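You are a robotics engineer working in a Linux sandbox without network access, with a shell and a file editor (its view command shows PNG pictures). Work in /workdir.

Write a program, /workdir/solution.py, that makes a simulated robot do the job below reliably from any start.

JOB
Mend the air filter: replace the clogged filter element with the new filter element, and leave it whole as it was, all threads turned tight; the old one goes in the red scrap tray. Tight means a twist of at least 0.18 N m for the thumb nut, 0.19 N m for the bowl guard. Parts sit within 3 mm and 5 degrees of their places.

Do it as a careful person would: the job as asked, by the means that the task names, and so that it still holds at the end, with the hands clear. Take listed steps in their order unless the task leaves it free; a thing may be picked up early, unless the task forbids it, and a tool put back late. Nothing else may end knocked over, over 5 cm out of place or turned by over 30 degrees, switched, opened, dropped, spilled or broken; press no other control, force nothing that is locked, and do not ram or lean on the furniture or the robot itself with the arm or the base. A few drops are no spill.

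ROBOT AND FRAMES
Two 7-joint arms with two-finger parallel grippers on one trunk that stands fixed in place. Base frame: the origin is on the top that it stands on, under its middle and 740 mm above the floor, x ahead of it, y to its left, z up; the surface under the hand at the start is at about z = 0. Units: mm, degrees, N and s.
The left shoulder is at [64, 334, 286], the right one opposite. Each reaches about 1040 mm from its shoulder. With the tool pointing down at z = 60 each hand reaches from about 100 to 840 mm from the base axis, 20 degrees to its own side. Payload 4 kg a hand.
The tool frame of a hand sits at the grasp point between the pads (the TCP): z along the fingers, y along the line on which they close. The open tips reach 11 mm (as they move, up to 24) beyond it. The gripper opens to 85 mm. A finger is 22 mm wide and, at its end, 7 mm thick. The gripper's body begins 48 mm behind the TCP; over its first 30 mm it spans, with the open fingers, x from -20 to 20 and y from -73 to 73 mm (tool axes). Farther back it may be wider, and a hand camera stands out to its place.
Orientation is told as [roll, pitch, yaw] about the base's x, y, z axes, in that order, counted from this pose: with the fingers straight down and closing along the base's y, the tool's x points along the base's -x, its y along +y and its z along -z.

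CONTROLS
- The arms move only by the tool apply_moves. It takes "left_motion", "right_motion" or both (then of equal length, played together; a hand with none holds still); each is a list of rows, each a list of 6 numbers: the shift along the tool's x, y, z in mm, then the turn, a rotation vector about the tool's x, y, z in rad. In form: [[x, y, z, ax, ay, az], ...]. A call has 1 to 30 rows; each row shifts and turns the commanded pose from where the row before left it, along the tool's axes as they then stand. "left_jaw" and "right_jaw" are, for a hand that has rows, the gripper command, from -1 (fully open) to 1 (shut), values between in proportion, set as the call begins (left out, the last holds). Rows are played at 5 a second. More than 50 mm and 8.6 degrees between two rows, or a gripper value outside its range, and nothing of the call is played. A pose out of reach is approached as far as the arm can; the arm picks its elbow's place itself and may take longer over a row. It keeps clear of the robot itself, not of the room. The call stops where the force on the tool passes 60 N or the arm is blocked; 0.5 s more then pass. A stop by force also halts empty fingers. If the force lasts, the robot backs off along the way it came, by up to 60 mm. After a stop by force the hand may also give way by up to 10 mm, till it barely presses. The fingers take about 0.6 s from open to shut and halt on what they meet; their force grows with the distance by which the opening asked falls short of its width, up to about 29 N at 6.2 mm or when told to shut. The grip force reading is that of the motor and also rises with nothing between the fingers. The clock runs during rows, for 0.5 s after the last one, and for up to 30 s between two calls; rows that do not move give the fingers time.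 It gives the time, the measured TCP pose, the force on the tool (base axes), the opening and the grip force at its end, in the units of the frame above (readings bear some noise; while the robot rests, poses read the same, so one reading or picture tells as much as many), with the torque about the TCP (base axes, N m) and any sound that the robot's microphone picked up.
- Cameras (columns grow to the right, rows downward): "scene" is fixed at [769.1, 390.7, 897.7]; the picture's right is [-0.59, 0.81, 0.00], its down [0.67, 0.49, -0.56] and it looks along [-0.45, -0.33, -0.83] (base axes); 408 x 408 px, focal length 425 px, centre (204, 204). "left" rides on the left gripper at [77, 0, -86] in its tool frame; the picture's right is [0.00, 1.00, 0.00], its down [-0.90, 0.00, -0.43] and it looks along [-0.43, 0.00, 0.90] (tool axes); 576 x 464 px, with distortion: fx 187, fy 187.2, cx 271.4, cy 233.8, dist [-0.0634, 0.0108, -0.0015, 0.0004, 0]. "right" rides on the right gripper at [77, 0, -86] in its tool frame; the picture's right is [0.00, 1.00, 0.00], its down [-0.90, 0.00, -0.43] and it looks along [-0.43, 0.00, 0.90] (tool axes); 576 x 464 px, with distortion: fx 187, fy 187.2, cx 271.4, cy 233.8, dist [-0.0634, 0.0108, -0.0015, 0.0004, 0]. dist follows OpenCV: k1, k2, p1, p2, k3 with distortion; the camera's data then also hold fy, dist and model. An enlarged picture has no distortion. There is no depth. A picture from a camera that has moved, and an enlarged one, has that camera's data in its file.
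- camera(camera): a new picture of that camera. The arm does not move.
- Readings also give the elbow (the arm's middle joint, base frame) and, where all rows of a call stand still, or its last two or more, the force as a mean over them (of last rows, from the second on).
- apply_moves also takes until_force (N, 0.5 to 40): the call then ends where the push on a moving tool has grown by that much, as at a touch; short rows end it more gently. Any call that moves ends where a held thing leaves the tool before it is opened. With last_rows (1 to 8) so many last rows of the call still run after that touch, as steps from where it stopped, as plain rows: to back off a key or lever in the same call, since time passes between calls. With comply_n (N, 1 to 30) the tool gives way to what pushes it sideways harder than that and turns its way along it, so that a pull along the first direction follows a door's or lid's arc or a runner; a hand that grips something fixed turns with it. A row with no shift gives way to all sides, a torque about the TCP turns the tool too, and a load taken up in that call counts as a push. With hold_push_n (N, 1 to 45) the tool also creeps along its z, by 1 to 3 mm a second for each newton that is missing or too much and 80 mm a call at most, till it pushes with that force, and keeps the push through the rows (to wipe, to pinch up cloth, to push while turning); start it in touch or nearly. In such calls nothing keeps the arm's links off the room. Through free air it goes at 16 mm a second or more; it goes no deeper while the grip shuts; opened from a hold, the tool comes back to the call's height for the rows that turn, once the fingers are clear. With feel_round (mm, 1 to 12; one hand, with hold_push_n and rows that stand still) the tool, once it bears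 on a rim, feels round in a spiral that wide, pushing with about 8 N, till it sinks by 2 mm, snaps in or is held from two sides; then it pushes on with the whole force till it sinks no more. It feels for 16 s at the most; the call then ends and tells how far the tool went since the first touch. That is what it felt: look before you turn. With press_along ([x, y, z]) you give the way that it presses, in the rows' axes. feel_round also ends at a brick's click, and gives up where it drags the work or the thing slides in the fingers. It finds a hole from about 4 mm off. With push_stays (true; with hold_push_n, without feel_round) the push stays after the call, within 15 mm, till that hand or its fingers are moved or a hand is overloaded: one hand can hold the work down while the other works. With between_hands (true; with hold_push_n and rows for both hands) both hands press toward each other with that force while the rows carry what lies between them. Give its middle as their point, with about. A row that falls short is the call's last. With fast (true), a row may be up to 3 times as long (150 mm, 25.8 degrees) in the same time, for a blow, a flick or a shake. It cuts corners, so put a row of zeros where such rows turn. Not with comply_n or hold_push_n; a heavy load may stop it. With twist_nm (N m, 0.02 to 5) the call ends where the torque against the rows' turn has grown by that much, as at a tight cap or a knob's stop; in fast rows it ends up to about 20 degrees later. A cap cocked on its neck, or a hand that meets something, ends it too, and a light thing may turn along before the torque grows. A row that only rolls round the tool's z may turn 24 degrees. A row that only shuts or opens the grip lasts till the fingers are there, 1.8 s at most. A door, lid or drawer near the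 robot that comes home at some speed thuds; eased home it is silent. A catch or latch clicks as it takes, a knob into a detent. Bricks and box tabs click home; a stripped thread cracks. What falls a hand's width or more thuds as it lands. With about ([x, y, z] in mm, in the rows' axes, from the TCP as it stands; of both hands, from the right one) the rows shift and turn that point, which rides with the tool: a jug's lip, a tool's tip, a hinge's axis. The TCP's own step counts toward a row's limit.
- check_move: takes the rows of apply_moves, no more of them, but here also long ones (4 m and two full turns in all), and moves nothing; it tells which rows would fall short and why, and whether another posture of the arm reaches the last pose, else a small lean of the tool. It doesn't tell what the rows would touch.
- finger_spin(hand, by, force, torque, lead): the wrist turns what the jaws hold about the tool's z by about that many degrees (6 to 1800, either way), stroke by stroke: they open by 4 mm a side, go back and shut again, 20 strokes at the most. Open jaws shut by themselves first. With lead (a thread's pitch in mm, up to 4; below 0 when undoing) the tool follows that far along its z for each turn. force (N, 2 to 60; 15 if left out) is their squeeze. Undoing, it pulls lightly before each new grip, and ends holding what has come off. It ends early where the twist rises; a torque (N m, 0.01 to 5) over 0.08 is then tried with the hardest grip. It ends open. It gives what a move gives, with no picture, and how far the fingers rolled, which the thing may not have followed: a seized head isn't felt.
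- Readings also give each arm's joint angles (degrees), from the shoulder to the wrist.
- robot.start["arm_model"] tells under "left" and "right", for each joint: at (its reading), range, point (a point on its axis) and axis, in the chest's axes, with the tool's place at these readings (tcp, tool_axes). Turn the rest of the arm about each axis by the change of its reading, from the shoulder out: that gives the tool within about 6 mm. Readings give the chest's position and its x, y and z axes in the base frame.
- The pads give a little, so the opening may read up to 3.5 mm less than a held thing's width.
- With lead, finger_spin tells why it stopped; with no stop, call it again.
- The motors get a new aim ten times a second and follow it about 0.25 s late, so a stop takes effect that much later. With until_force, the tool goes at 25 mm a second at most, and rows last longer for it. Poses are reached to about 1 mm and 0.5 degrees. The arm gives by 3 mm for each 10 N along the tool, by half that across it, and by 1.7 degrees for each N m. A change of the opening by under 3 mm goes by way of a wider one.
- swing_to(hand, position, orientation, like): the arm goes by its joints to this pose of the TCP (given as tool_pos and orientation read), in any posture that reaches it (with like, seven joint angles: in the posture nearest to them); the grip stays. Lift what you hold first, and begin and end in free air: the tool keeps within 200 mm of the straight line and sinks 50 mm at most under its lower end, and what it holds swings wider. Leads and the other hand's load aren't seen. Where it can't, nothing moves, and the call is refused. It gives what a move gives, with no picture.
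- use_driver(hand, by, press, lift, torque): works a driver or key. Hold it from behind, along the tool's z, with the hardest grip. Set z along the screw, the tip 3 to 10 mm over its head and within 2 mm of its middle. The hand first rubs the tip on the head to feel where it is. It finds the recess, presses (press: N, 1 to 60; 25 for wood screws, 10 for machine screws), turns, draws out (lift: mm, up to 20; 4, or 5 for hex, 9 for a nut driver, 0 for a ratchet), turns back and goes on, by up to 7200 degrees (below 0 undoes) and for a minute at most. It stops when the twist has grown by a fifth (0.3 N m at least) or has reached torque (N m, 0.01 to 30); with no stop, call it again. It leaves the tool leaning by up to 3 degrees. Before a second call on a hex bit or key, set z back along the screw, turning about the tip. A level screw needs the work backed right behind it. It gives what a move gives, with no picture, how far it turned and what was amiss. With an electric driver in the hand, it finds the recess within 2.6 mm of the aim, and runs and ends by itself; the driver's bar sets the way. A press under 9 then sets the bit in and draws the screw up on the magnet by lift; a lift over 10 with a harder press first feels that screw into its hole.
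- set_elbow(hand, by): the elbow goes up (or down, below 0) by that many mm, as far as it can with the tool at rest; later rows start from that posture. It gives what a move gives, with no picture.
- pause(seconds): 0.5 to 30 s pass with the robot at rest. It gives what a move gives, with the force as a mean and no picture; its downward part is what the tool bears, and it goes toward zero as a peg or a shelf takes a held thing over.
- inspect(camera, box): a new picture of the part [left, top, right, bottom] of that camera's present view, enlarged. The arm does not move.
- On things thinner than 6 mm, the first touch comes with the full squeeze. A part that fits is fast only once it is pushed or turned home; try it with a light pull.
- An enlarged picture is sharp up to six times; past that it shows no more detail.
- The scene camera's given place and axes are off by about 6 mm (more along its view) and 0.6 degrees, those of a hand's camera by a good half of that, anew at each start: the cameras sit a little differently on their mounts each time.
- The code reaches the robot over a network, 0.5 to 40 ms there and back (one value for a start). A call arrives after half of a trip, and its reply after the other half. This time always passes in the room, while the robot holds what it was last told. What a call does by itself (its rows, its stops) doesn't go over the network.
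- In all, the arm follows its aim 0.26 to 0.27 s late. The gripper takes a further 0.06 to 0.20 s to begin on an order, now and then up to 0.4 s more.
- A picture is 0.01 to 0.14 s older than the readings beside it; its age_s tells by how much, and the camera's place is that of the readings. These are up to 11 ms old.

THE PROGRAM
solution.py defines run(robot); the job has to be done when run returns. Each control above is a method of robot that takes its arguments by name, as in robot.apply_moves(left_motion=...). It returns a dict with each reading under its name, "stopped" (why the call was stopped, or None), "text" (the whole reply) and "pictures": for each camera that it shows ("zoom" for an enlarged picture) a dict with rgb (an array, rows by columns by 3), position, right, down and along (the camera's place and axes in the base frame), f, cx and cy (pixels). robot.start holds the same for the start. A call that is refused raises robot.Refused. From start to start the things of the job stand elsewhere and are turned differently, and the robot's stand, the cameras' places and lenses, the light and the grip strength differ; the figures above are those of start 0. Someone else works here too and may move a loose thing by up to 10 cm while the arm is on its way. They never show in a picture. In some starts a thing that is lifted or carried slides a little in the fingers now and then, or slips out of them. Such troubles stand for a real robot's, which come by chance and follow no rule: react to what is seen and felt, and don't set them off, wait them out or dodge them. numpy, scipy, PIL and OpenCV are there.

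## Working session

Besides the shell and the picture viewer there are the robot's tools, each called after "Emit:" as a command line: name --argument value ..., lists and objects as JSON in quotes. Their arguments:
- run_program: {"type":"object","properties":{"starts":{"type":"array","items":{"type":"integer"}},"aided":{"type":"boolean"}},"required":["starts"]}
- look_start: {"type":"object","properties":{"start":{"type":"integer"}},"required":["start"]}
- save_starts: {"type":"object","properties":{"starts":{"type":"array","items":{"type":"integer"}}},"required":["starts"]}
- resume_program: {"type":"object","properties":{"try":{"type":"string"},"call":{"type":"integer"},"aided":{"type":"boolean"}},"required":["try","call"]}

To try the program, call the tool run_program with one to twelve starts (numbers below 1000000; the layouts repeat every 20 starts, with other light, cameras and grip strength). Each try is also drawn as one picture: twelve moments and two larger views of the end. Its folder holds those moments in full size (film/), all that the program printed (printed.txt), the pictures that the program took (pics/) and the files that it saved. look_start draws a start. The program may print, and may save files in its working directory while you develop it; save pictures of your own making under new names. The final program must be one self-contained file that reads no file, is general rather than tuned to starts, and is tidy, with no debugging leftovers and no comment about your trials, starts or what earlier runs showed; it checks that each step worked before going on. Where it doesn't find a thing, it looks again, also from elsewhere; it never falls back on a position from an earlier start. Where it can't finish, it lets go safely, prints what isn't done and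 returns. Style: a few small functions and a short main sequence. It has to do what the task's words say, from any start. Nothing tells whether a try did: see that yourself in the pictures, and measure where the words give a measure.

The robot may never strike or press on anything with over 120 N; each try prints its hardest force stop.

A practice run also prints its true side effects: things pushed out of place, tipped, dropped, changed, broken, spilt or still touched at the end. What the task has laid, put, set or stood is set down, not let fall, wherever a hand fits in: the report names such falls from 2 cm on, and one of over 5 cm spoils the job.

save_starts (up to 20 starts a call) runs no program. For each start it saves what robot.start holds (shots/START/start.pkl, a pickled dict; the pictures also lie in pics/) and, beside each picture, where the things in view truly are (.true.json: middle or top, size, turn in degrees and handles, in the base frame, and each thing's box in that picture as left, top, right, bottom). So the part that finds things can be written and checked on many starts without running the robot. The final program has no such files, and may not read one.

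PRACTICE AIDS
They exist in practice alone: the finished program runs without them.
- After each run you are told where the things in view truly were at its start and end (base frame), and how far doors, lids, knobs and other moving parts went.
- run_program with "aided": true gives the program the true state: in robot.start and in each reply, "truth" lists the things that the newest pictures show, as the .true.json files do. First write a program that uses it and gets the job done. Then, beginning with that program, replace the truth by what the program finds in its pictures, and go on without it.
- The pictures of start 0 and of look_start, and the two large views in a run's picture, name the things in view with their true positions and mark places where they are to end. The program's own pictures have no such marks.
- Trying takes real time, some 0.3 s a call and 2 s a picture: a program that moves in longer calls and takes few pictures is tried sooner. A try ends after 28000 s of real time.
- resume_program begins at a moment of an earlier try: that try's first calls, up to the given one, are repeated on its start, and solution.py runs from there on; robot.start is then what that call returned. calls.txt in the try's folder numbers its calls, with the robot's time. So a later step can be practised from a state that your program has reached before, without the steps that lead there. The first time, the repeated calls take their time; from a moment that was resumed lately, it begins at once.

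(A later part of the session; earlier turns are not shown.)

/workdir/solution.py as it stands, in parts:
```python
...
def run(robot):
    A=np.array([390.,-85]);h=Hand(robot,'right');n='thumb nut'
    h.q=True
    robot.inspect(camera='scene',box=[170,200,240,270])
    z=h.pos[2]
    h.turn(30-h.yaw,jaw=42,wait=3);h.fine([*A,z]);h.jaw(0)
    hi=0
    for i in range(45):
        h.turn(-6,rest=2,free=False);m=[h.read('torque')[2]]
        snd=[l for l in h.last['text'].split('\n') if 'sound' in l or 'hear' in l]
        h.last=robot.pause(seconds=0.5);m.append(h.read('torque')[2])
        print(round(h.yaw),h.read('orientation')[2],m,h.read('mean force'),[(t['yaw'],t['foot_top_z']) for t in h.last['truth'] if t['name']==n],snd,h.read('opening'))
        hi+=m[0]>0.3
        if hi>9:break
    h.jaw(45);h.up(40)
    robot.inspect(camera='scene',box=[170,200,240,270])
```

View /workdir/v/a.png

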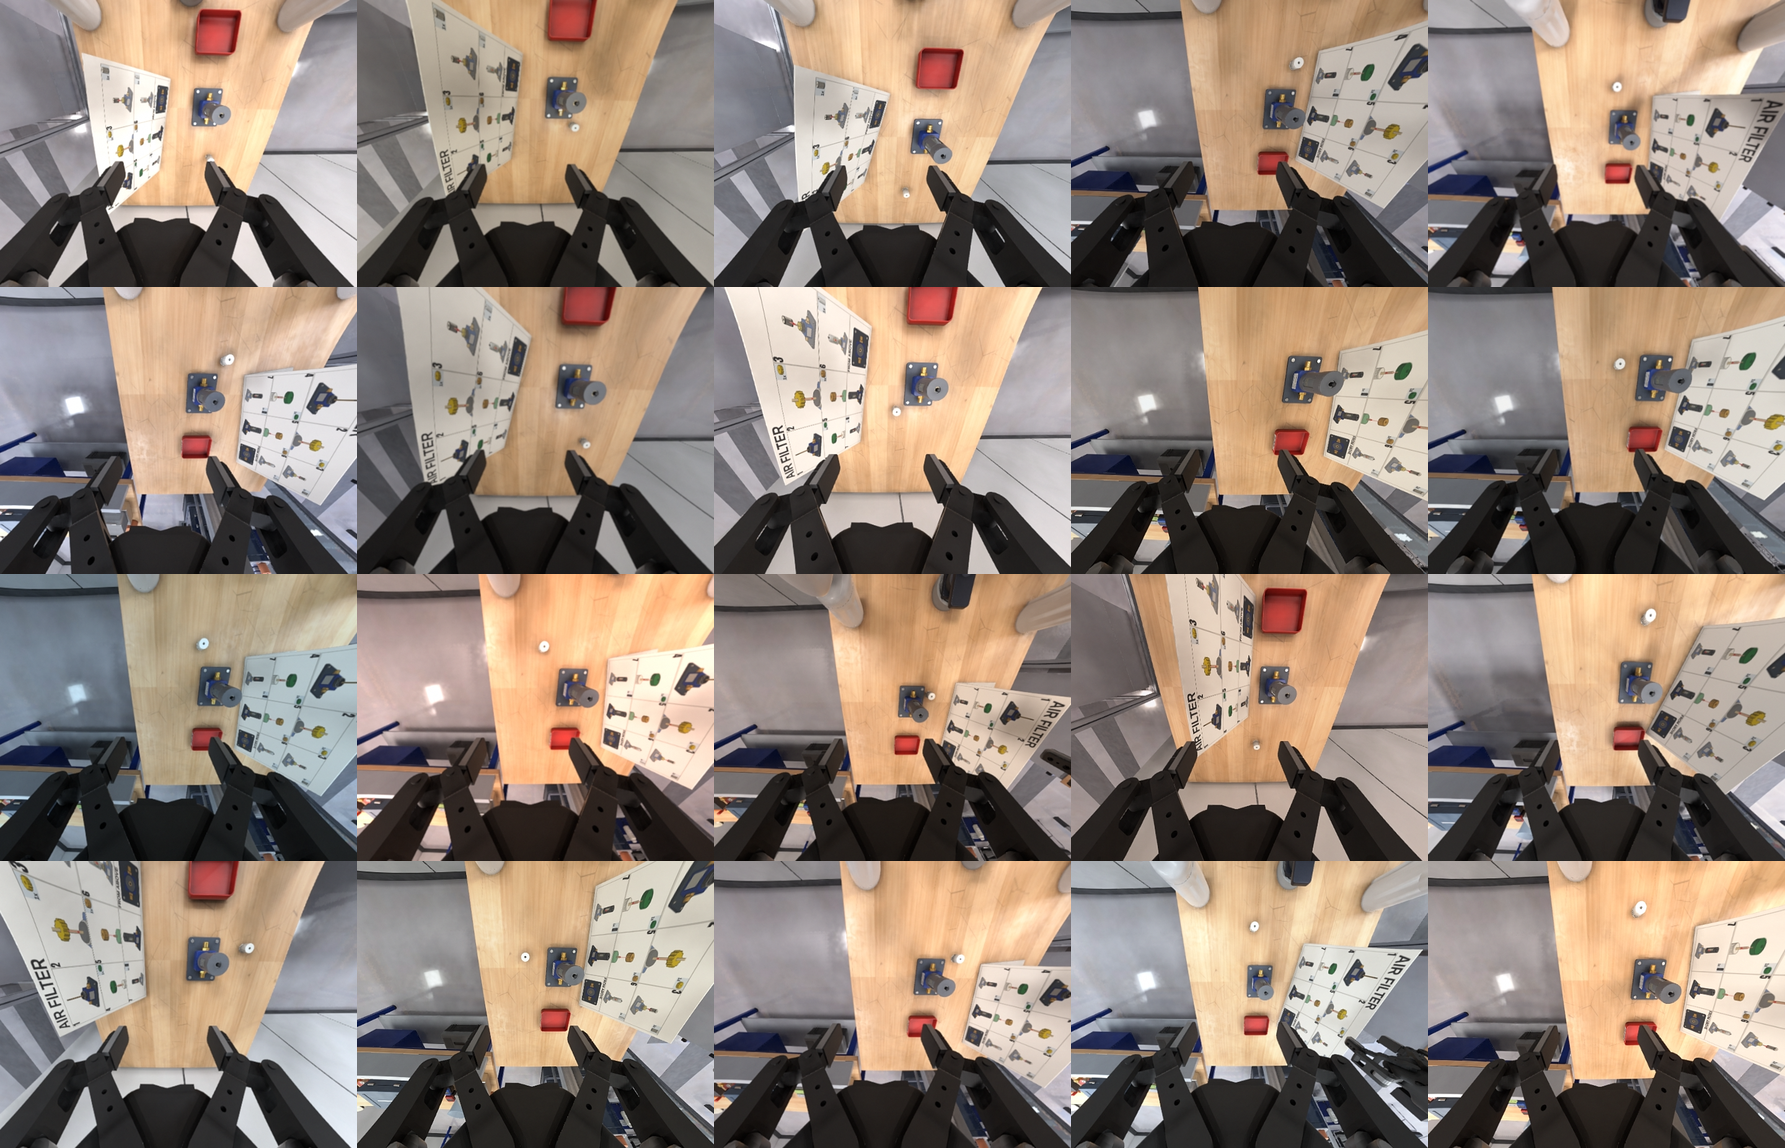

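View /workdir/v/b.png

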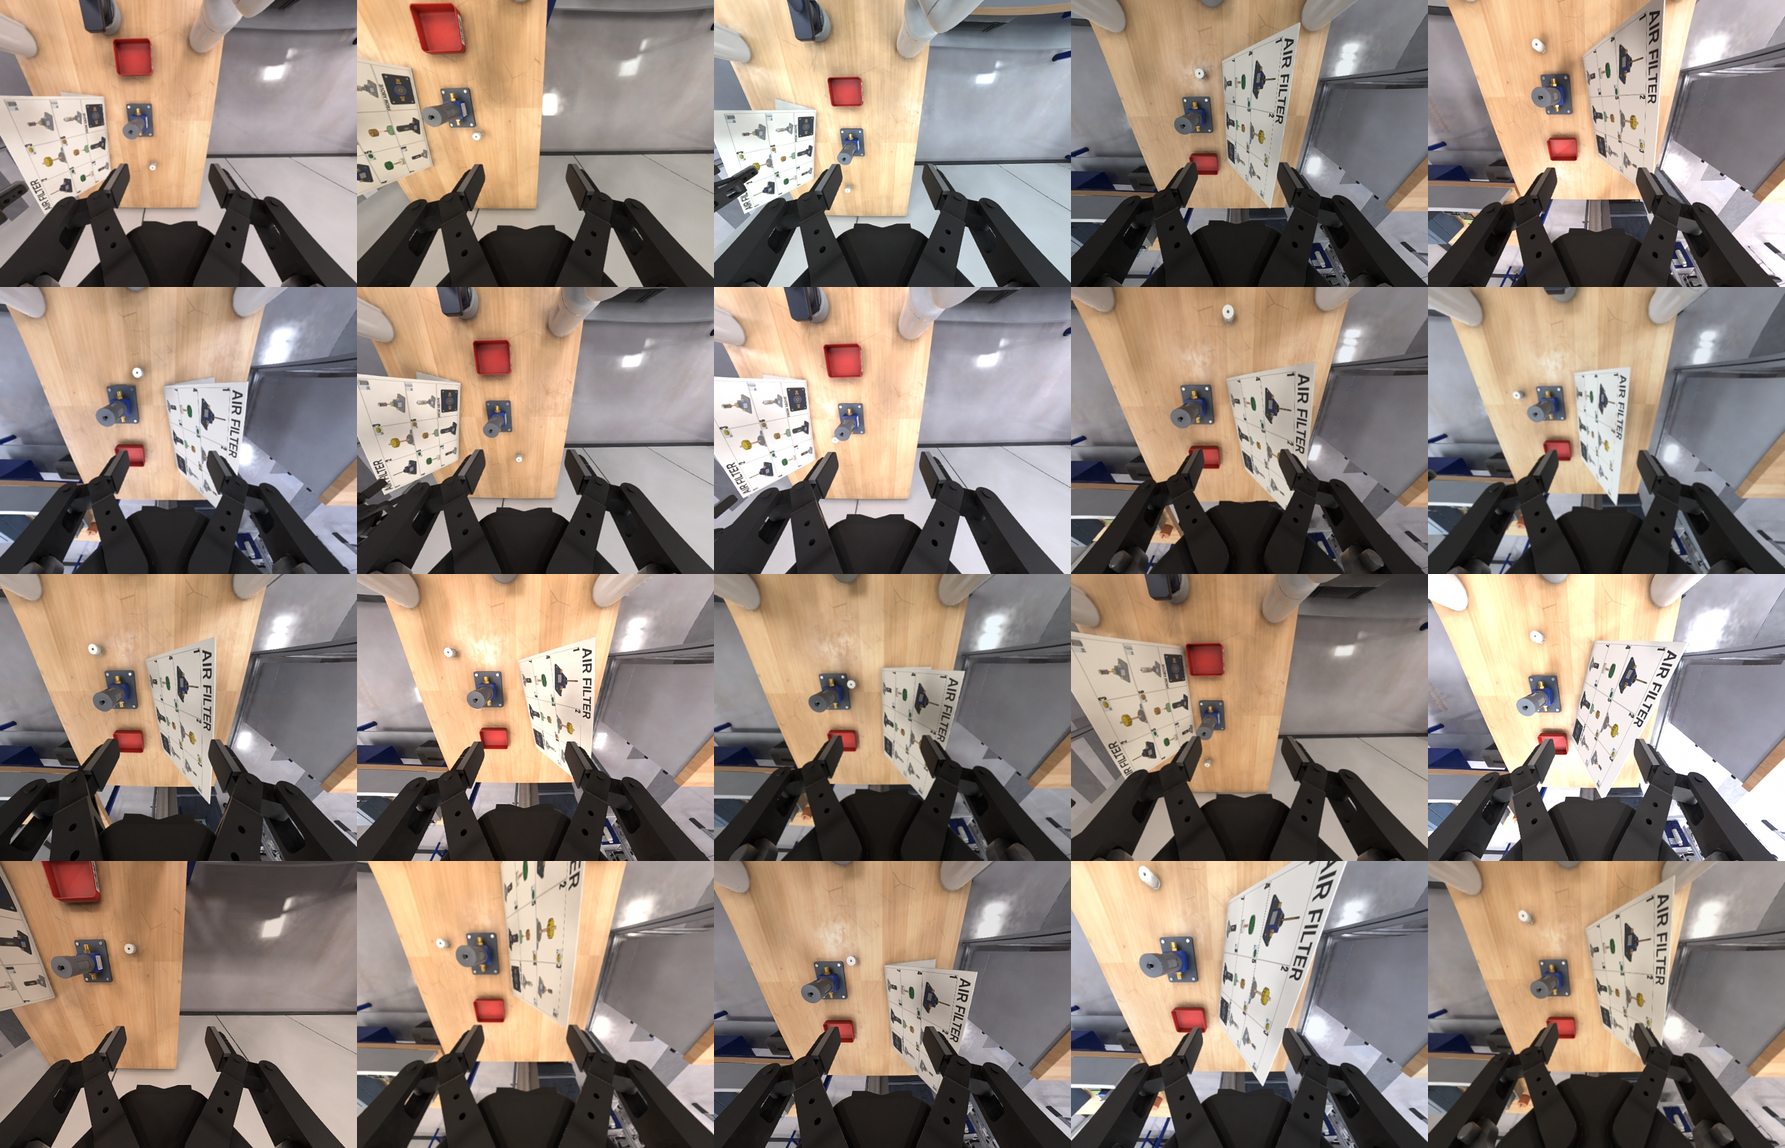

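View /workdir/v/c.png

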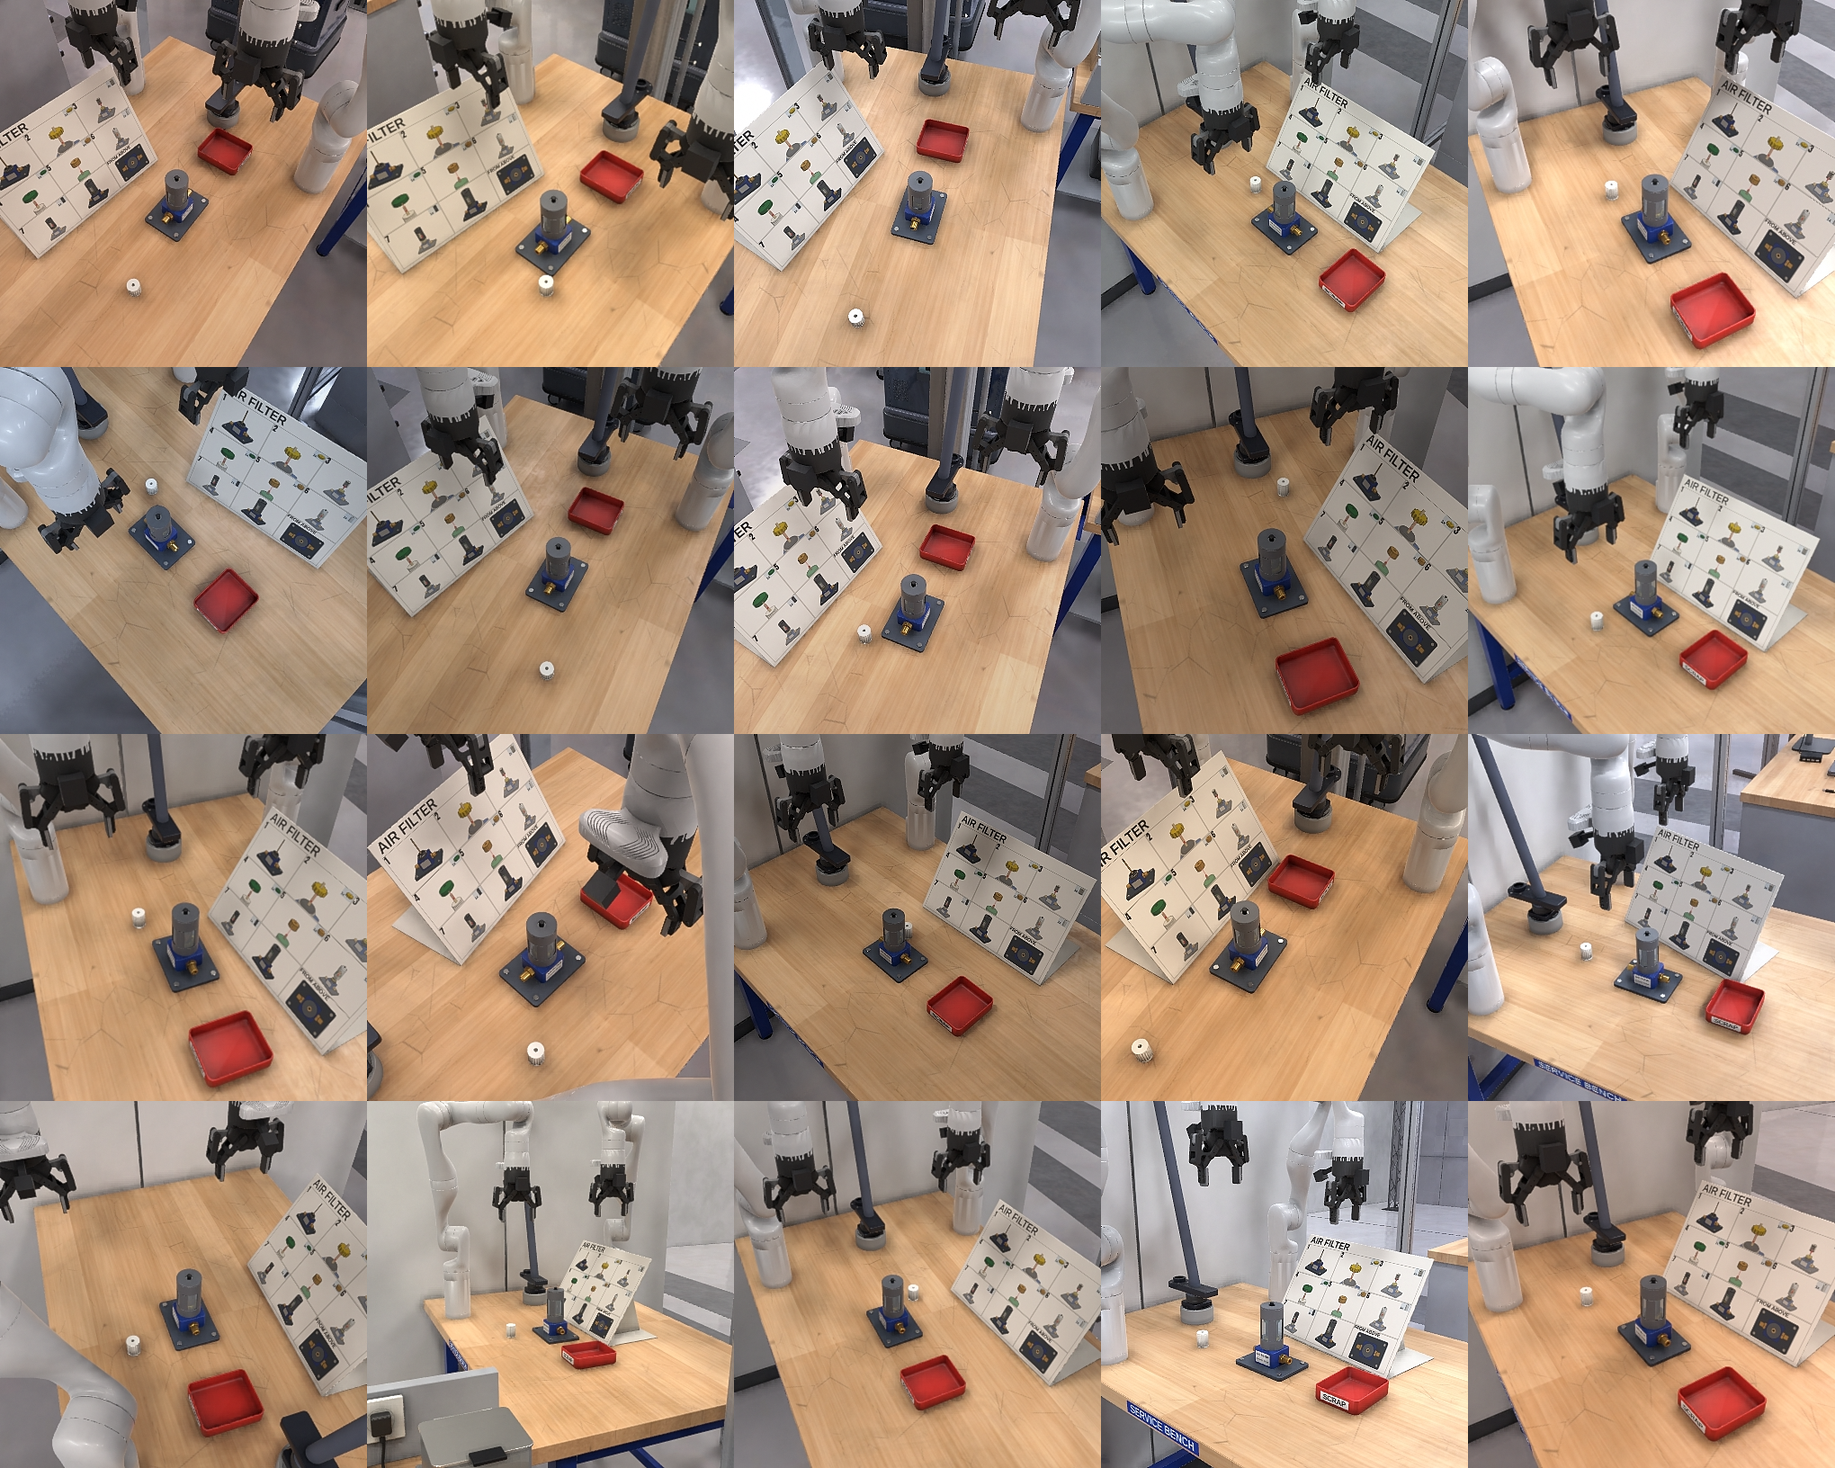

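```bash
cd /workdir; cat > psheet.py <<'E'
import sys,pickle,cv2,numpy as np
out,cols,sc=sys.argv[1],int(sys.argv[2]),float(sys.argv[3])
ims=[]
for f in sys.argv[4:]:
    d=pickle.load(open(f,'rb'));im=np.zeros((464,576,3),np.uint8);r=d['pic']['rgb'];im[:r.shape[0],:r.shape[1]]=r
    im=cv2.resize(im,None,fx=sc,fy=sc,interpolation=cv2.INTER_AREA)
    cv2.putText(im,f.split('/')[-1][:-4],(3,14),0,.45,(255,0,255),1);ims.append(im)
while len(ims)%cols:ims.append(ims[0]*0)
cv2.imwrite(out,np.vstack([np.hstack(ims[i:i+cols]) for i in range(0,len(ims),cols)])[...,::-1])
E
python3 psheet.py v/a.png 7 0.48 runs/012_start4/p*.pkl runs/013_start4/p*.pkl
python3 - <<'E'
import pickle,json,glob
d=pickle.load(open('/workdir/runs/013_start4/p011_table_new.pkl','rb'))
print({k:(v if k!='rgb' else v.shape) for k,v in d['pic'].items()}, d['pos'])
d=pickle.load(open('/workdir/runs/013_start4/p010_over.pkl','rb'))
print({k:(v if k!='rgb' else v.shape) for k,v in d['pic'].items()}, d['pos'])
for i in range(20):
    T={}
    for f in glob.glob(f'/workdir/shots/{i}/pics/*.true.json'):
        for t in json.load(open(f))['things']: T[t['name']]=t
    s=pickle.load(open(f'/workdir/shots/{i}/start.pkl','rb'))
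    print(i,T['bowl guard']['centre'][:2],'new',T['new filter element']['centre'][:2],'leaf',T['air filter leaflet']['centre'][:2],T['air filter leaflet']['yaw'],s['left_tool_pos'],s['right_tool_pos'], s['pictures']['left']['f'],s['pictures']['right']['f'])
E
```

```text
{'position': array([283.7, -67.5, 197.1]), 'right': array([ 0.7082, -0.706 , -0.0009]), 'down': array([-0.6355, -0.6381,  0.4346]), 'along': array([-0.3075, -0.3073, -0.9006]), 'f': 1098.2, 'cx': 275.5, 'cy': 216.8, 'age_s': 0.019, 'rgb': (461, 576, 3)} [ 229.6 -122.2  110.7]
{'position': array([284.1, -69.4, 314.9]), 'right': array([ 0.7082, -0.706 ,  0.004 ]), 'down': array([-0.6391, -0.6387,  0.4286]), 'along': array([-0.3   , -0.3061, -0.9035]), 'f': 187.0, 'cx': 271.4, 'cy': 233.8, 'fy': 187.2, 'dist': array([-0.0634,  0.0108, -0.0015,  0.0004,  0.    ]), 'model': 'radial', 'age_s': 0.046, 'rgb': (464, 576, 3)} [ 230.3 -124.2  228.2]
0 [360.0, 85.0] new [592.0, 129.0] leaf [451.0, -183.0] 173.0 [312.2, 210.0, 431.1] [369.3, -72.0, 400.8] 187.0 187.0
1 [410.0, 85.0] new [514.0, 148.0] leaf [459.0, -184.0] 172.0 [422.1, 343.0, 380.6] [457.0, -51.4, 387.8] 187.0 187.0
2 [460.0, 85.0] new [753.0, 27.0] leaf [471.0, -215.0] 164.0 [296.1, 231.7, 445.7] [366.1, -86.4, 355.6] 187.0 187.0
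3 [390.0, -85.0] new [238.0, -51.0] leaf [405.0, 122.0] 0.0 [367.4, 81.0, 404.1] [392.8, -239.1, 375.3] 187.0 187.0
4 [390.0, -85.0] new [231.0, -124.0] leaf [452.0, 146.0] 8.0 [454.2, 71.1, 414.1] [321.6, -195.4, 392.7] 187.0 187.0
5 [390.0, -85.0] new [272.0, -11.0] leaf [506.0, 203.0] 10.0 [364.8, 92.2, 372.3] [404.6, -218.7, 393.6] 187.0 187.0
6 [410.0, 85.0] new [630.0, 171.0] leaf [436.0, -215.0] 164.0 [315.3, 205.2, 428.9] [452.2, -82.0, 353.3] 187.0 187.0
7 [410.0, 85.0] new [502.0, -1.0] leaf [427.0, -215.0] 171.0 [303.2, 222.8, 430.2] [456.4, -56.0, 378.8] 187.0 187.0
8 [390.0, -85.0] new [127.0, 41.0] leaf [485.0, 156.0] 10.0 [369.2, 71.8, 348.1] [456.0, -296.0, 340.2] 187.0 187.0
9 [390.0, -85.0] new [346.0, -211.0] leaf [475.0, 122.0] 1.0 [359.1, 111.9, 420.9] [461.7, -287.2, 353.8] 187.0 187.0
10 [390.0, -85.0] new [247.0, -148.0] leaf [473.0, 140.0] 8.0 [364.0, 94.2, 382.9] [380.1, -259.3, 375.9] 187.0 187.0
11 [390.0, -85.0] new [248.0, -207.0] leaf [462.0, 174.0] 12.0 [370.7, 63.9, 410.3] [374.8, -266.7, 390.0] 187.0 187.0
12 [390.0, -85.0] new [353.0, -7.0] leaf [505.0, 206.0] 1.0 [360.3, 108.3, 389.8] [307.0, -217.4, 430.1] 187.0 187.0
13 [460.0, 85.0] new [742.0, 31.0] leaf [383.0, -103.0] 178.0 [312.1, 209.8, 408.2] [456.4, -56.1, 397.2] 187.0 187.0
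14 [390.0, -85.0] new [192.0, -73.0] leaf [431.0, 148.0] -17.0 [356.9, 118.5, 378.9] [402.2, -223.0, 357.3] 187.0 187.0
15 [410.0, 85.0] new [368.0, 230.0] leaf [339.0, -220.0] 178.0 [453.6, 354.5, 362.7] [458.1, -39.2, 366.7] 187.0 187.0
16 [390.0, -85.0] new [348.0, -224.0] leaf [337.0, 106.0] 3.0 [453.7, 73.4, 401.8] [404.5, -218.6, 392.1] 187.0 187.0
17 [390.0, -85.0] new [312.0, 10.0] leaf [527.0, 242.0] 7.0 [358.7, 113.0, 372.9] [367.8, -276.5, 396.0] 187.0 187.0
18 [390.0, -85.0] new [173.0, -121.0] leaf [444.0, 156.0] -8.0 [441.7, 127.3, 345.2] [329.5, -181.4, 447.2] 187.0 187.0
19 [390.0, -85.0] new [178.0, -152.0] leaf [403.0, 174.0] 10.0 [366.9, 82.7, 383.1] [369.6, -274.0, 341.8] 187.0 187.0
```

View /workdir/v/a.png

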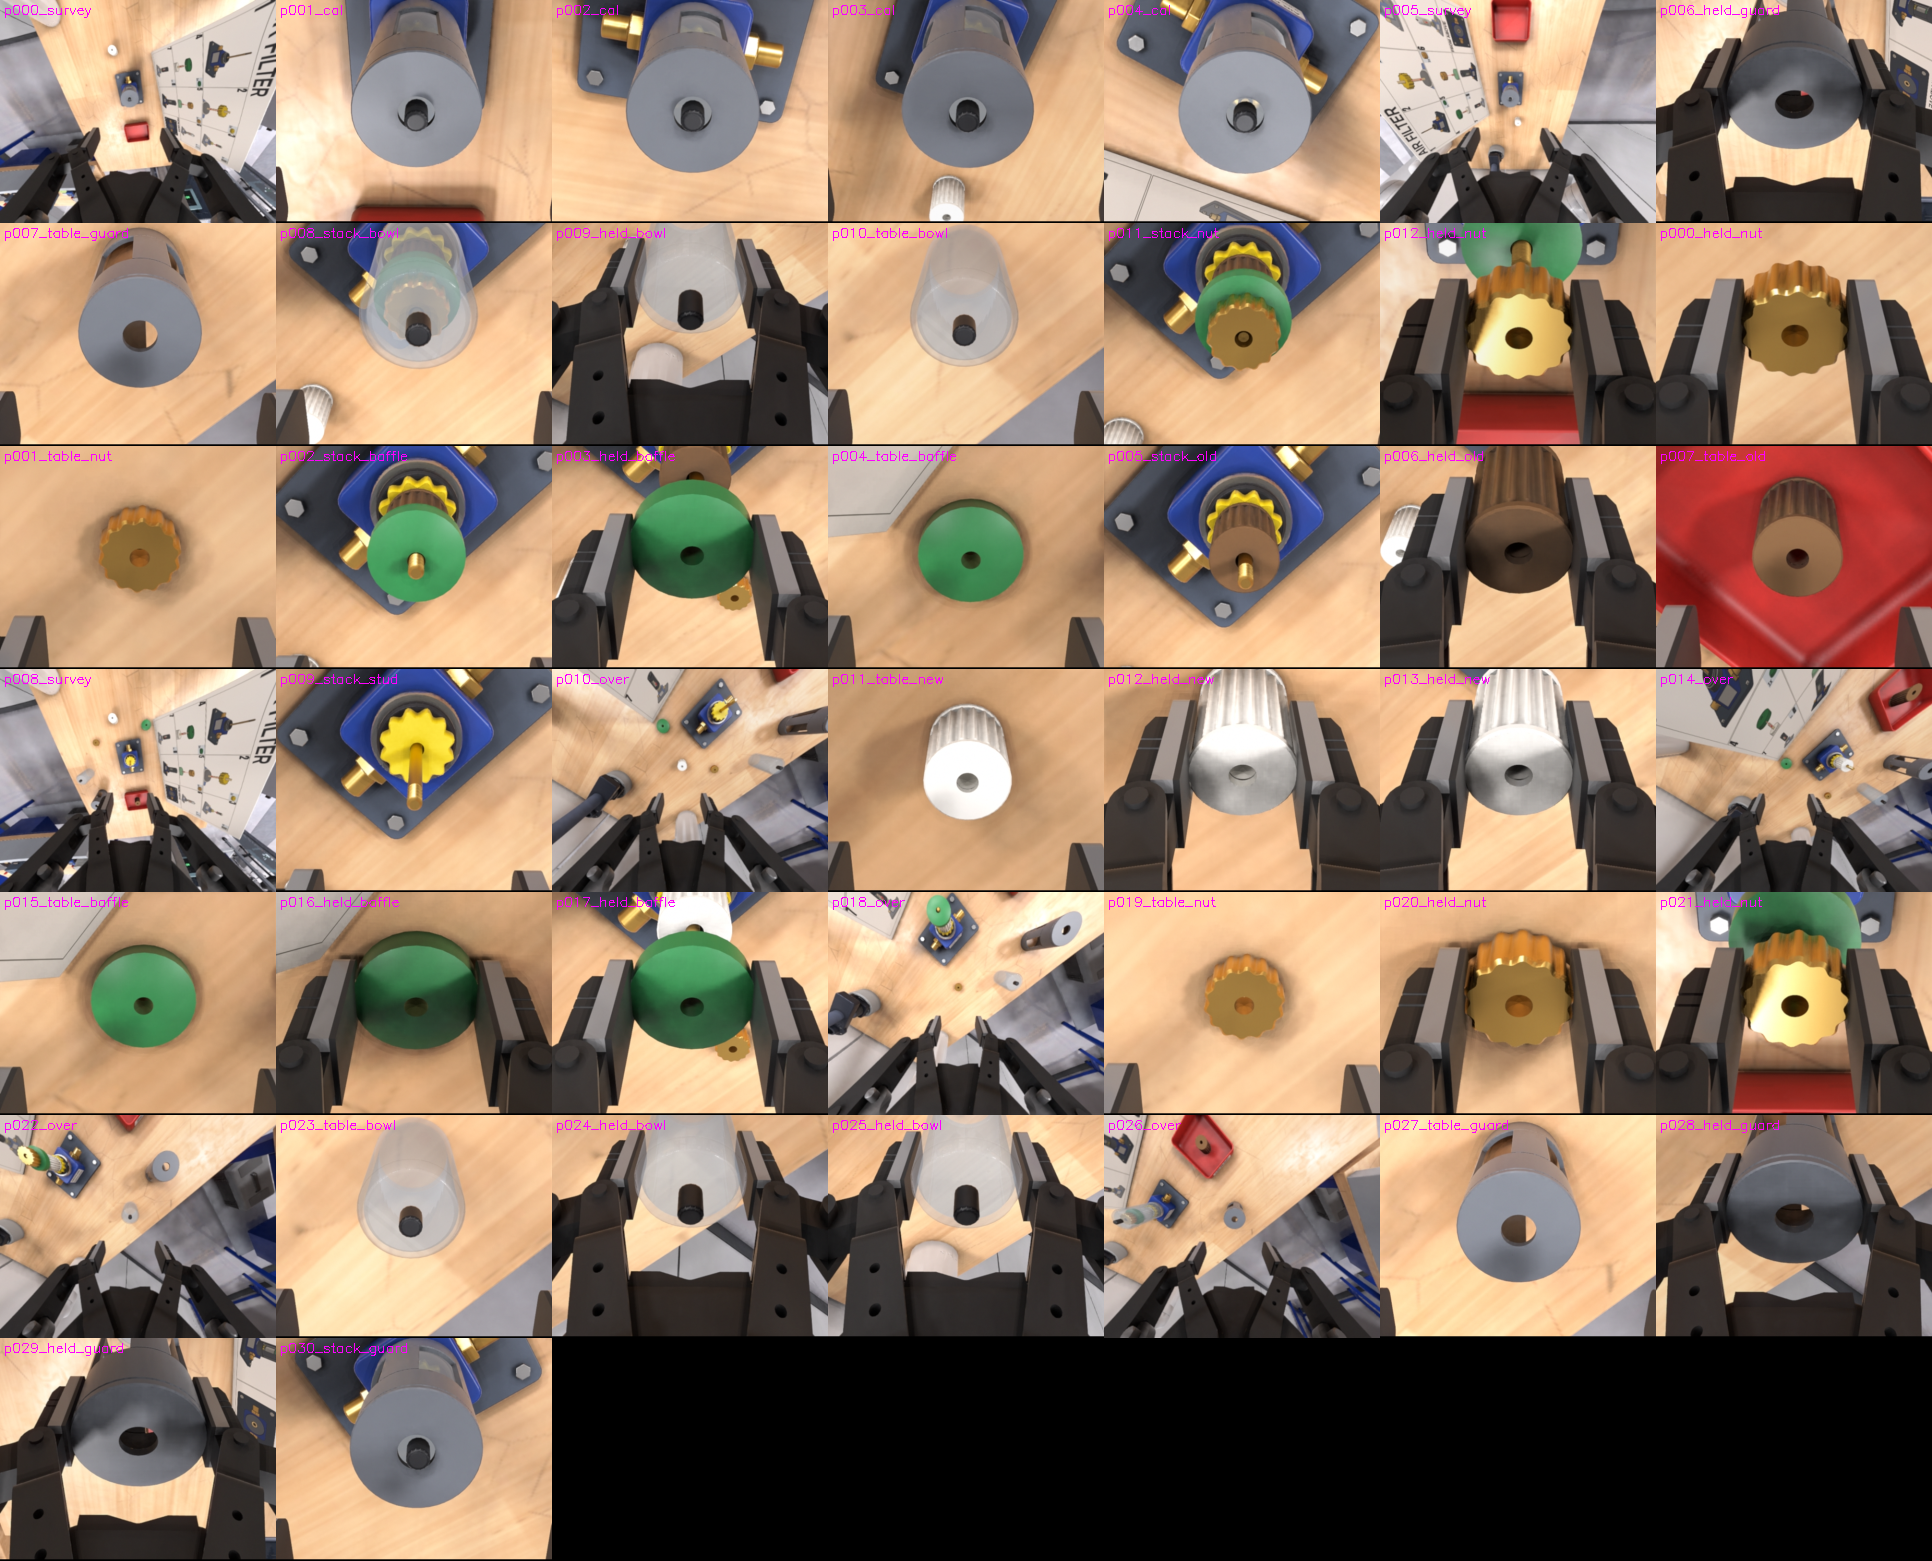

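```bash
cd /workdir; python3 - <<'E'
import pickle,json,glob,numpy as np
from scipy.spatial.transform import Rotation as Rot
np.set_printoptions(precision=2,suppress=True,linewidth=160)
s=pickle.load(open('shots/2/start.pkl','rb'))
print([k for k in s]); 
print(json.dumps(s['arm_model'],default=str)[:2500])
for i in range(20):
    s=pickle.load(open(f'shots/{i}/start.pkl','rb'))
    o=[]
    for side in('left','right'):
        p=s['pictures'][side];R=Rot.from_euler('xyz',s[side+'_orientation'],degrees=True).as_matrix()@np.diag([-1,1,-1])
        o+=[R.T@(p['position']-s[side+'_tool_pos']),R.T@p['along']]
    print(i,s['chest position'],s['chest axes'][0],*o,s['left_orientation'],s['left_joint angles'])
E
```

```text
['stopped', 'text', 'clock', 'left_tool_pos', 'left_orientation', 'left_ft_force', 'left_torque', 'left_opening', 'left_grip_force', 'left_joint angles', 'left_elbow', 'right_tool_pos', 'right_orientation', 'right_ft_force', 'right_torque', 'right_opening', 'right_grip_force', 'right_joint angles', 'right_elbow', 'chest position', 'chest axes', 'pictures', 'arm_model']
{"left": {"at": [52.68, -9.05, 24.14, 88.54, 3.72, 99.71, 151.84], "range": [[-175.0, 175.0], [-126.0, 126.0], [-175.0, 175.0], [2.0, 145.0], [-175.0, 175.0], [-117.0, 117.0], [-175.0, 175.0]], "point": [[60.0, 330.0, -128.3], [64.3, 333.3, 0.0], [49.3, 363.5, 207.8], [26.1, 384.2, 416.0], [204.2, 281.6, 451.5], [296.1, 232.2, 469.4], [296.0, 232.0, 302.0]], "axis": [[0.0, 0.0, -1.0], [0.7953, 0.6063, 0.0], [-0.0954, 0.1252, 0.9875], [0.4809, 0.8744, -0.0644], [0.8688, -0.4655, 0.1687], [0.4723, 0.8814, -0.0003], [-0.0001, -0.0003, -1.0]], "slides": [false, false, false, false, false, false, false], "tcp": [296.0, 231.9, 159.9], "tool_axes": [[-1.0, 0.0004, 0.0001], [0.0004, 1.0, -0.0003], [-0.0001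, -0.0003, -1.0]]}, "right": {"at": [25.22, 11.59, -16.54, 85.01, 3.3, 83.85, 138.15], "range": [[-175.0, 175.0], [-126.0, 126.0], [-175.0, 175.0], [2.0, 145.0], [-175.0, 175.0], [-117.0, 117.0], [-175.0, 175.0]], "point": [[60.0, -330.0, -128.3], [62.3, -334.9, 0.0], [103.3, -322.6, 206.1], [137.3, -299.8, 412.6], [287.6, -157.0, 390.7], [366.0, -86.6, 379.4], [366.0, -86.5, 211.9]], "axis": [[0.0, 0.0, 1.0], [-0.426, 0.9047, 0.0], [-0.1818, -0.0856, -0.9796], [-0.6607, 0.7484, 0.0572], [-0.7413, -0.6626, 0.1068], [-0.6664, 0.7456, 0.0], [-0.0003, -0.0003, 1.0]], "slides": [false, false, false, false, false, false, false], "tcp": [366.0, -86.4, 69.9], "tool_axes": [[-1.0, 0.0011, -0.0003], [0.0011, 1.0, 0.0003], [0.0003, 0.0003, -1.0]]}}
0 [0.0, -0.2, 285.8] [1.0, -0.0004, 0.0] [ 76.7   0.5 -86.1] [-0.43 -0.    0.9 ] [ 76.5   0.4 -86.5] [-0.43 -0.    0.9 ] [0.0, 0.0, 0.0] [41.5, -5.1, 14.4, 88.5, 1.3, 96.5, 153.0]
1 [0.1, 0.1, 285.6] [1.0, -0.0004, 0.0] [ 76.55  -0.3  -85.83] [-0.43  0.    0.9 ] [ 76.5   -0.03 -86.4 ] [-0.43  0.    0.9 ] [0.0, -0.1, 0.0] [116.2, -32.1, 79.6, 87.6, 31.8, 97.4, 146.2]
2 [-0.0, 0.1, 285.6] [1.0, -0.0004, 0.0] [ 76.7   0.4 -85.9] [-0.43 -0.    0.9 ] [ 77.     0.07 -86.2 ] [-0.43 -0.    0.9 ] [0.0, 0.0, 0.0] [52.7, -9.1, 24.1, 88.5, 3.7, 99.7, 151.8]
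3 [0.1, -0.0, 285.8] [1.0, 0.0, 0.0] [ 76.7   0.4 -86.1] [-0.43 -0.    0.9 ] [ 77.1   0.2 -86.2] [-0.43 -0.    0.9 ] [0.0, 0.0, 0.0] [36.3, 11.3, -3.3, 76.0, 0.6, 92.8, 140.5]
4 [-0.1, 0.0, 286.0] [1.0, 0.0, 0.0] [ 77.1   0.3 -85.9] [-0.43 -0.    0.9 ] [ 77.2   0.2 -86.6] [-0.43 -0.    0.9 ] [0.0, 0.0, 0.0] [28.7, 22.8, -7.9, 58.3, 3.1, 99.0, 144.5]
5 [-0.1, -0.0, 285.7] [1.0, 0.0, 0.0] [ 76.6   0.2 -85.8] [-0.43 -0.    0.9 ] [ 76.75   0.35 -86.43] [-0.43 -0.    0.9 ] [0.0, 0.0, 0.0] [20.6, 11.2, -21.7, 82.8, 4.1, 86.8, 137.9]
6 [0.1, 0.1, 285.7] [1.0, -0.0004, 0.0] [ 76.4  -0.3 -86.1] [-0.43 -0.    0.9 ] [ 76.3   0.  -86.4] [-0.43 -0.    0.9 ] [0.0, 0.0, 0.0] [80.8, -7.9, 46.9, 89.1, 5.8, 96.3, 146.5]
7 [-0.0, 0.0, 285.7] [1.0, -0.0004, 0.0] [ 76.6   -0.43 -86.1 ] [-0.43 -0.    0.9 ] [ 76.8  -0.3 -86.4] [-0.43 -0.    0.9 ] [0.0, 0.0, -0.1] [69.2, -9.6, 36.7, 90.8, 5.8, 96.9, 147.9]
8 [0.0, -0.0, 285.7] [1.0, 0.0, 0.0] [ 76.8   0.4 -86.1] [-0.43  0.    0.9 ] [ 77.05   0.2  -86.63] [-0.43  0.    0.9 ] [0.0, 0.0, 0.0] [33.4, 12.8, -8.1, 84.4, 1.8, 82.9, 138.5]
9 [-0.0, -0.2, 285.7] [1.0, 0.0, 0.0] [ 77.   -0.3 -85.8] [-0.43  0.    0.9 ] [ 77.15  -0.4  -86.33] [-0.43 -0.    0.9 ] [0.0, 0.0, 0.0] [34.1, 7.9, -2.2, 77.1, 0.3, 95.1, 143.8]
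10 [-0.1, 0.0, 285.7] [1.0, 0.0, 0.0] [ 76.2    0.45 -86.  ] [-0.43  0.    0.9 ] [ 76.75   0.07 -86.43] [-0.43  0.    0.9 ] [-0.1, 0.0, 0.0] [23.6, 10.5, -17.5, 81.4, 3.1, 88.5, 139.2]
11 [0.0, -0.2, 285.8] [1.0, 0.0, 0.0] [ 76.5   -0.35 -85.8 ] [-0.43  0.    0.9 ] [ 76.45  -0.2  -86.33] [-0.43  0.    0.9 ] [-0.1, 0.0, 0.0] [-1.1, 25.3, -69.7, 71.0, 23.9, 98.8, 117.2]
12 [-0.0, -0.0, 285.7] [1.0, 0.0, 0.0] [ 77.    0.2 -86. ] [-0.43  0.    0.9 ] [ 76.9   0.2 -86.5] [-0.43  0.    0.9 ] [0.0, 0.0, 0.0] [17.4, 9.3, -23.0, 81.9, 3.6, 89.5, 139.8]
13 [0.2, 0.1, 285.9] [1.0, -0.0004, 0.0] [ 77.    0.7 -86.2] [-0.43  0.    0.9 ] [ 77.2    0.12 -86.6 ] [-0.43  0.    0.9 ] [0.0, 0.0, 0.0] [74.7, -8.3, 42.0, 93.5, 5.5, 92.6, 147.2]
14 [0.0, -0.1, 285.9] [1.0, 0.0, 0.0] [ 76.7   0.3 -86. ] [-0.43 -0.    0.9 ] [ 77.1   0.3 -86.3] [-0.43 -0.    0.9 ] [0.0, 0.0, 0.0] [11.0, 8.6, -28.9, 85.1, 4.2, 87.4, 140.2]
15 [-0.0, -0.0, 285.7] [1.0, -0.0004, 0.0] [ 76.95  -0.3  -85.93] [-0.43 -0.    0.9 ] [ 76.7  -0.2 -86.5] [-0.43 -0.    0.9 ] [0.0, -0.1, 0.0] [120.7, -31.9, 89.5, 85.5, 32.1, 94.0, 151.2]
16 [0.3, 0.1, 285.8] [1.0, 0.0, 0.0] [ 76.75   0.6  -85.93] [-0.43  0.    0.9 ] [ 76.95   0.25 -86.53] [-0.43  0.    0.9 ] [0.0, -0.1, 0.0] [21.8, 23.2, -19.4, 61.1, 7.6, 96.7, 141.2]
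17 [0.2, 0.0, 285.8] [1.0, 0.0, 0.0] [ 76.5   0.8 -86. ] [-0.43  0.    0.9 ] [ 76.75   0.6  -86.63] [-0.43  0.    0.9 ] [0.0, 0.0, 0.0] [16.1, 8.8, -23.5, 85.5, 3.5, 86.4, 140.4]
18 [0.0, -0.1, 285.7] [1.0, 0.0, 0.0] [ 76.9   0.2 -85.7] [-0.43 -0.    0.9 ] [ 76.8   0.1 -86.3] [-0.43 -0.    0.9 ] [0.0, 0.0, 0.0] [7.8, 19.0, -29.0, 79.0, 9.1, 84.3, 143.6]
19 [0.2, -0.1, 285.8] [1.0, 0.0, 0.0] [ 77.3   0.  -86.2] [-0.43  0.    0.9 ] [ 76.85   0.1  -86.33] [-0.43  0.    0.9 ] [0.0, 0.0, 0.0] [16.6, 13.0, -28.9, 79.4, 6.2, 89.2, 135.0]
```

```bash
cd /workdir; cat > vis.py <<'E'
import cv2, numpy as np
from scipy.optimize import least_squares
from scipy.signal import fftconvolve
from scipy.spatial.transform import Rotation
class View:
    def __init__(self, picture, tool_axes, mount=np.zeros(6)):
        self.picture, self.tool_axes = picture, tool_axes
        self.rgb = picture['rgb'].astype(np.float32)
        self.remount(mount)
    def remount(self, mount):
        p = self.picture
        turn = Rotation.from_rotvec(self.tool_axes @ mount[3:], degrees=True).as_matrix()
        self.place = p['position'] + self.tool_axes @ mount[:3]
        self.axes = turn @ np.column_stack([p['right'], p['down'], p['along']])
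    def pixels(self, points):
        p = self.picture
        c = (points - self.place) @ self.axes
        depth = np.maximum(c[..., 2], 1e-3)
        x, y = np.clip(c[..., 0] / depth, -3, 3), np.clip(c[..., 1] / depth, -3, 3)
        k1, k2, p1, p2, k3 = p.get('dist', np.zeros(5))
        r2 = x * x + y * y
        gain = 1 + r2 * (k1 + r2 * (k2 + r2 * k3))
        u = x * gain + 2 * p1 * x * y + p2 * (r2 + 2 * x * x)
        v = y * gain + 2 * p2 * x * y + p1 * (r2 + 2 * y * y)
        return (p['cx'] + p['f'] * u).astype(np.float32), (p['cy'] + p.get('fy', p['f']) * v).astype(np.float32)
    def colours(self, points):
        return cv2.remap(self.rgb, *self.pixels(points), cv2.INTER_LINEAR, borderMode=cv2.BORDER_REPLICATE)
def grid(centre, half, z, step):
    t = np.arange(-half, half + step / 2, step)
    x, y = np.meshgrid(centre[0] + t, centre[1] + t)
    return np.dstack([x, y, np.full_like(x, z)])
E
cat > t1.py <<'E'
from vis import *
import pickle,glob
N=dict(guard='bowl guard',bowl='clear filter bowl',nut='thumb nut',baffle='baffle disc',old='clogged filter element',new='new filter element',cal='bowl guard')
H=dict(guard=105,bowl=103,nut=14,baffle=12,old=40,new=40,cal=105);D=dict(guard=56,bowl=48,nut=27,baffle=38,old=30,new=30,cal=56)
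ims=[]
np.set_printoptions(precision=2,suppress=True)
for f in sorted(glob.glob('runs/012_start4/p*.pkl'))+sorted(glob.glob('runs/013_start4/p*.pkl')):
    d=pickle.load(open(f,'rb'));k=d['tag'].split('_')[-1]
    print(f,d['R'].T@(d['pic']['position']-d['pos']),d['R'].T@d['pic']['along']*57.3)
    if k not in N: continue
    t=[t for t in d['truth'] if t['name']==N[k]]
    if not t: continue
    c=t[0]['centre'];v=View(d['pic'],d['R'])
    h=D[k]/2+6
    im=v.colours(grid(c,h,c[2]+H[k]/2,h/120)).astype(np.uint8)[:240,:240].copy()
    cv2.putText(im,d['tag'],(3,14),0,.45,(255,0,255),1);ims.append(im)
cols=8
while len(ims)%cols:ims.append(ims[0]*0)
cv2.imwrite('v/a.png',np.vstack([np.hstack(ims[i:i+cols]) for i in range(0,len(ims),cols)])[...,::-1])
E
python3 t1.py
```

```text
runs/012_start4/p000_survey.pkl [ 77.18   0.02 -86.63] [-24.64  -0.03  51.73]
runs/012_start4/p001_cal.pkl [ 77.25  -0.35 -86.56] [-24.65  -0.    51.73]
runs/012_start4/p002_cal.pkl [ 76.82  -0.29 -86.27] [-24.7   -0.11  51.7 ]
runs/012_start4/p003_cal.pkl [ 76.66  -0.23 -86.43] [-24.7    0.01  51.7 ]
runs/012_start4/p004_cal.pkl [ 76.58  -0.01 -86.27] [-24.68   0.09  51.71]
runs/012_start4/p005_survey.pkl [ 76.61   0.08 -86.57] [-24.74   0.01  51.69]
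runs/012_start4/p006_held_guard.pkl [ 77.15  -0.05 -86.47] [-24.65   0.02  51.72]
runs/012_start4/p007_table_guard.pkl [ 76.51  -0.27 -86.5 ] [-24.66  -0.05  51.72]
runs/012_start4/p008_stack_bowl.pkl [ 76.72  -0.46 -86.5 ] [-24.72  -0.04  51.69]
runs/012_start4/p009_held_bowl.pkl [ 76.72  -0.08 -86.2 ] [-24.7   -0.01  51.71]
runs/012_start4/p010_table_bowl.pkl [ 76.52  -0.71 -86.27] [-24.72  -0.02  51.7 ]
runs/012_start4/p011_stack_nut.pkl [ 76.36  -0.28 -86.63] [-24.65  -0.03  51.72]
runs/012_start4/p012_held_nut.pkl [ 77.1   0.1 -86.5] [-24.6   -0.06  51.75]
runs/013_start4/p000_held_nut.pkl [ 76.33  -0.38 -86.7 ] [-24.68  -0.02  51.72]
runs/013_start4/p001_table_nut.pkl [ 76.84  -0.11 -86.53] [-24.74  -0.08  51.68]
runs/013_start4/p002_stack_baffle.pkl [ 76.71  -0.34 -86.43] [-24.68   0.03  51.71]
runs/013_start4/p003_held_baffle.pkl [ 76.25  -0.26 -86.63] [-24.66  -0.05  51.72]
runs/013_start4/p004_table_baffle.pkl [ 76.62  -0.48 -86.47] [-24.73  -0.04  51.69]
runs/013_start4/p005_stack_old.pkl [ 76.65  -0.57 -86.4 ] [-24.75  -0.01  51.68]
runs/013_start4/p006_held_old.pkl [ 76.58  -0.47 -86.6 ] [-24.7   -0.08  51.71]
runs/013_start4/p007_table_old.pkl [ 76.37  -0.41 -85.9 ] [-24.7    0.01  51.71]
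runs/013_start4/p008_survey.pkl [ 77.36  -0.06 -86.34] [-24.62  -0.04  51.74]
runs/013_start4/p009_stack_stud.pkl [ 76.42  -0.09 -86.57] [-24.66   0.01  51.73]
runs/013_start4/p010_over.pkl [ 77.1   -0.12 -86.43] [-24.74  -0.07  51.68]
runs/013_start4/p011_table_new.pkl [ 76.48  -0.29 -86.8 ] [-24.64  -0.05  51.73]
runs/013_start4/p012_held_new.pkl [ 76.44  -0.36 -86.6 ] [-24.71  -0.04  51.7 ]
runs/013_start4/p013_held_new.pkl [ 76.86  -0.5  -86.8 ] [-24.71  -0.04  51.7 ]
runs/013_start4/p014_over.pkl [ 76.1   -0.57 -86.47] [-24.66  -0.02  51.73]
runs/013_start4/p015_table_baffle.pkl [ 76.66  -0.58 -86.47] [-24.72  -0.02  51.69]
runs/013_start4/p016_held_baffle.pkl [ 76.65  -0.29 -86.5 ] [-24.73   0.01  51.69]
runs/013_start4/p017_held_baffle.pkl [ 76.86  -0.5  -86.2 ] [-24.72   0.01  51.7 ]
runs/013_start4/p018_over.pkl [ 76.67  -0.14 -86.53] [-24.74  -0.04  51.68]
runs/013_start4/p019_table_nut.pkl [ 76.49  -0.14 -86.57] [-24.69   0.01  51.71]
runs/013_start4/p020_held_nut.pkl [ 76.5   -0.11 -86.73] [-24.68  -0.07  51.72]
runs/013_start4/p021_held_nut.pkl [ 77.35  -0.21 -86.67] [-24.65  -0.04  51.73]
runs/013_start4/p022_over.pkl [ 76.53  -0.31 -86.33] [-24.77  -0.02  51.67]
runs/013_start4/p023_table_bowl.pkl [ 76.56  -0.38 -86.47] [-24.66   0.01  51.73]
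runs/013_start4/p024_held_bowl.pkl [ 76.5   -0.58 -86.53] [-24.66  -0.05  51.72]
runs/013_start4/p025_held_bowl.pkl [ 76.32  -0.35 -86.53] [-24.67   0.    51.71]
runs/013_start4/p026_over.pkl [ 76.38  -0.18 -86.27] [-24.7   -0.1   51.71]
runs/013_start4/p027_table_guard.pkl [ 76.73  -0.26 -86.67] [-24.68  -0.03  51.71]
runs/013_start4/p028_held_guard.pkl [ 76.3   -0.49 -86.5 ] [-24.68  -0.06  51.71]
runs/013_start4/p029_held_guard.pkl [ 76.85   0.11 -86.57] [-24.59  -0.06  51.75]
runs/013_start4/p030_stack_guard.pkl [ 76.47  -0.67 -86.47] [-24.68  -0.04  51.71]
```

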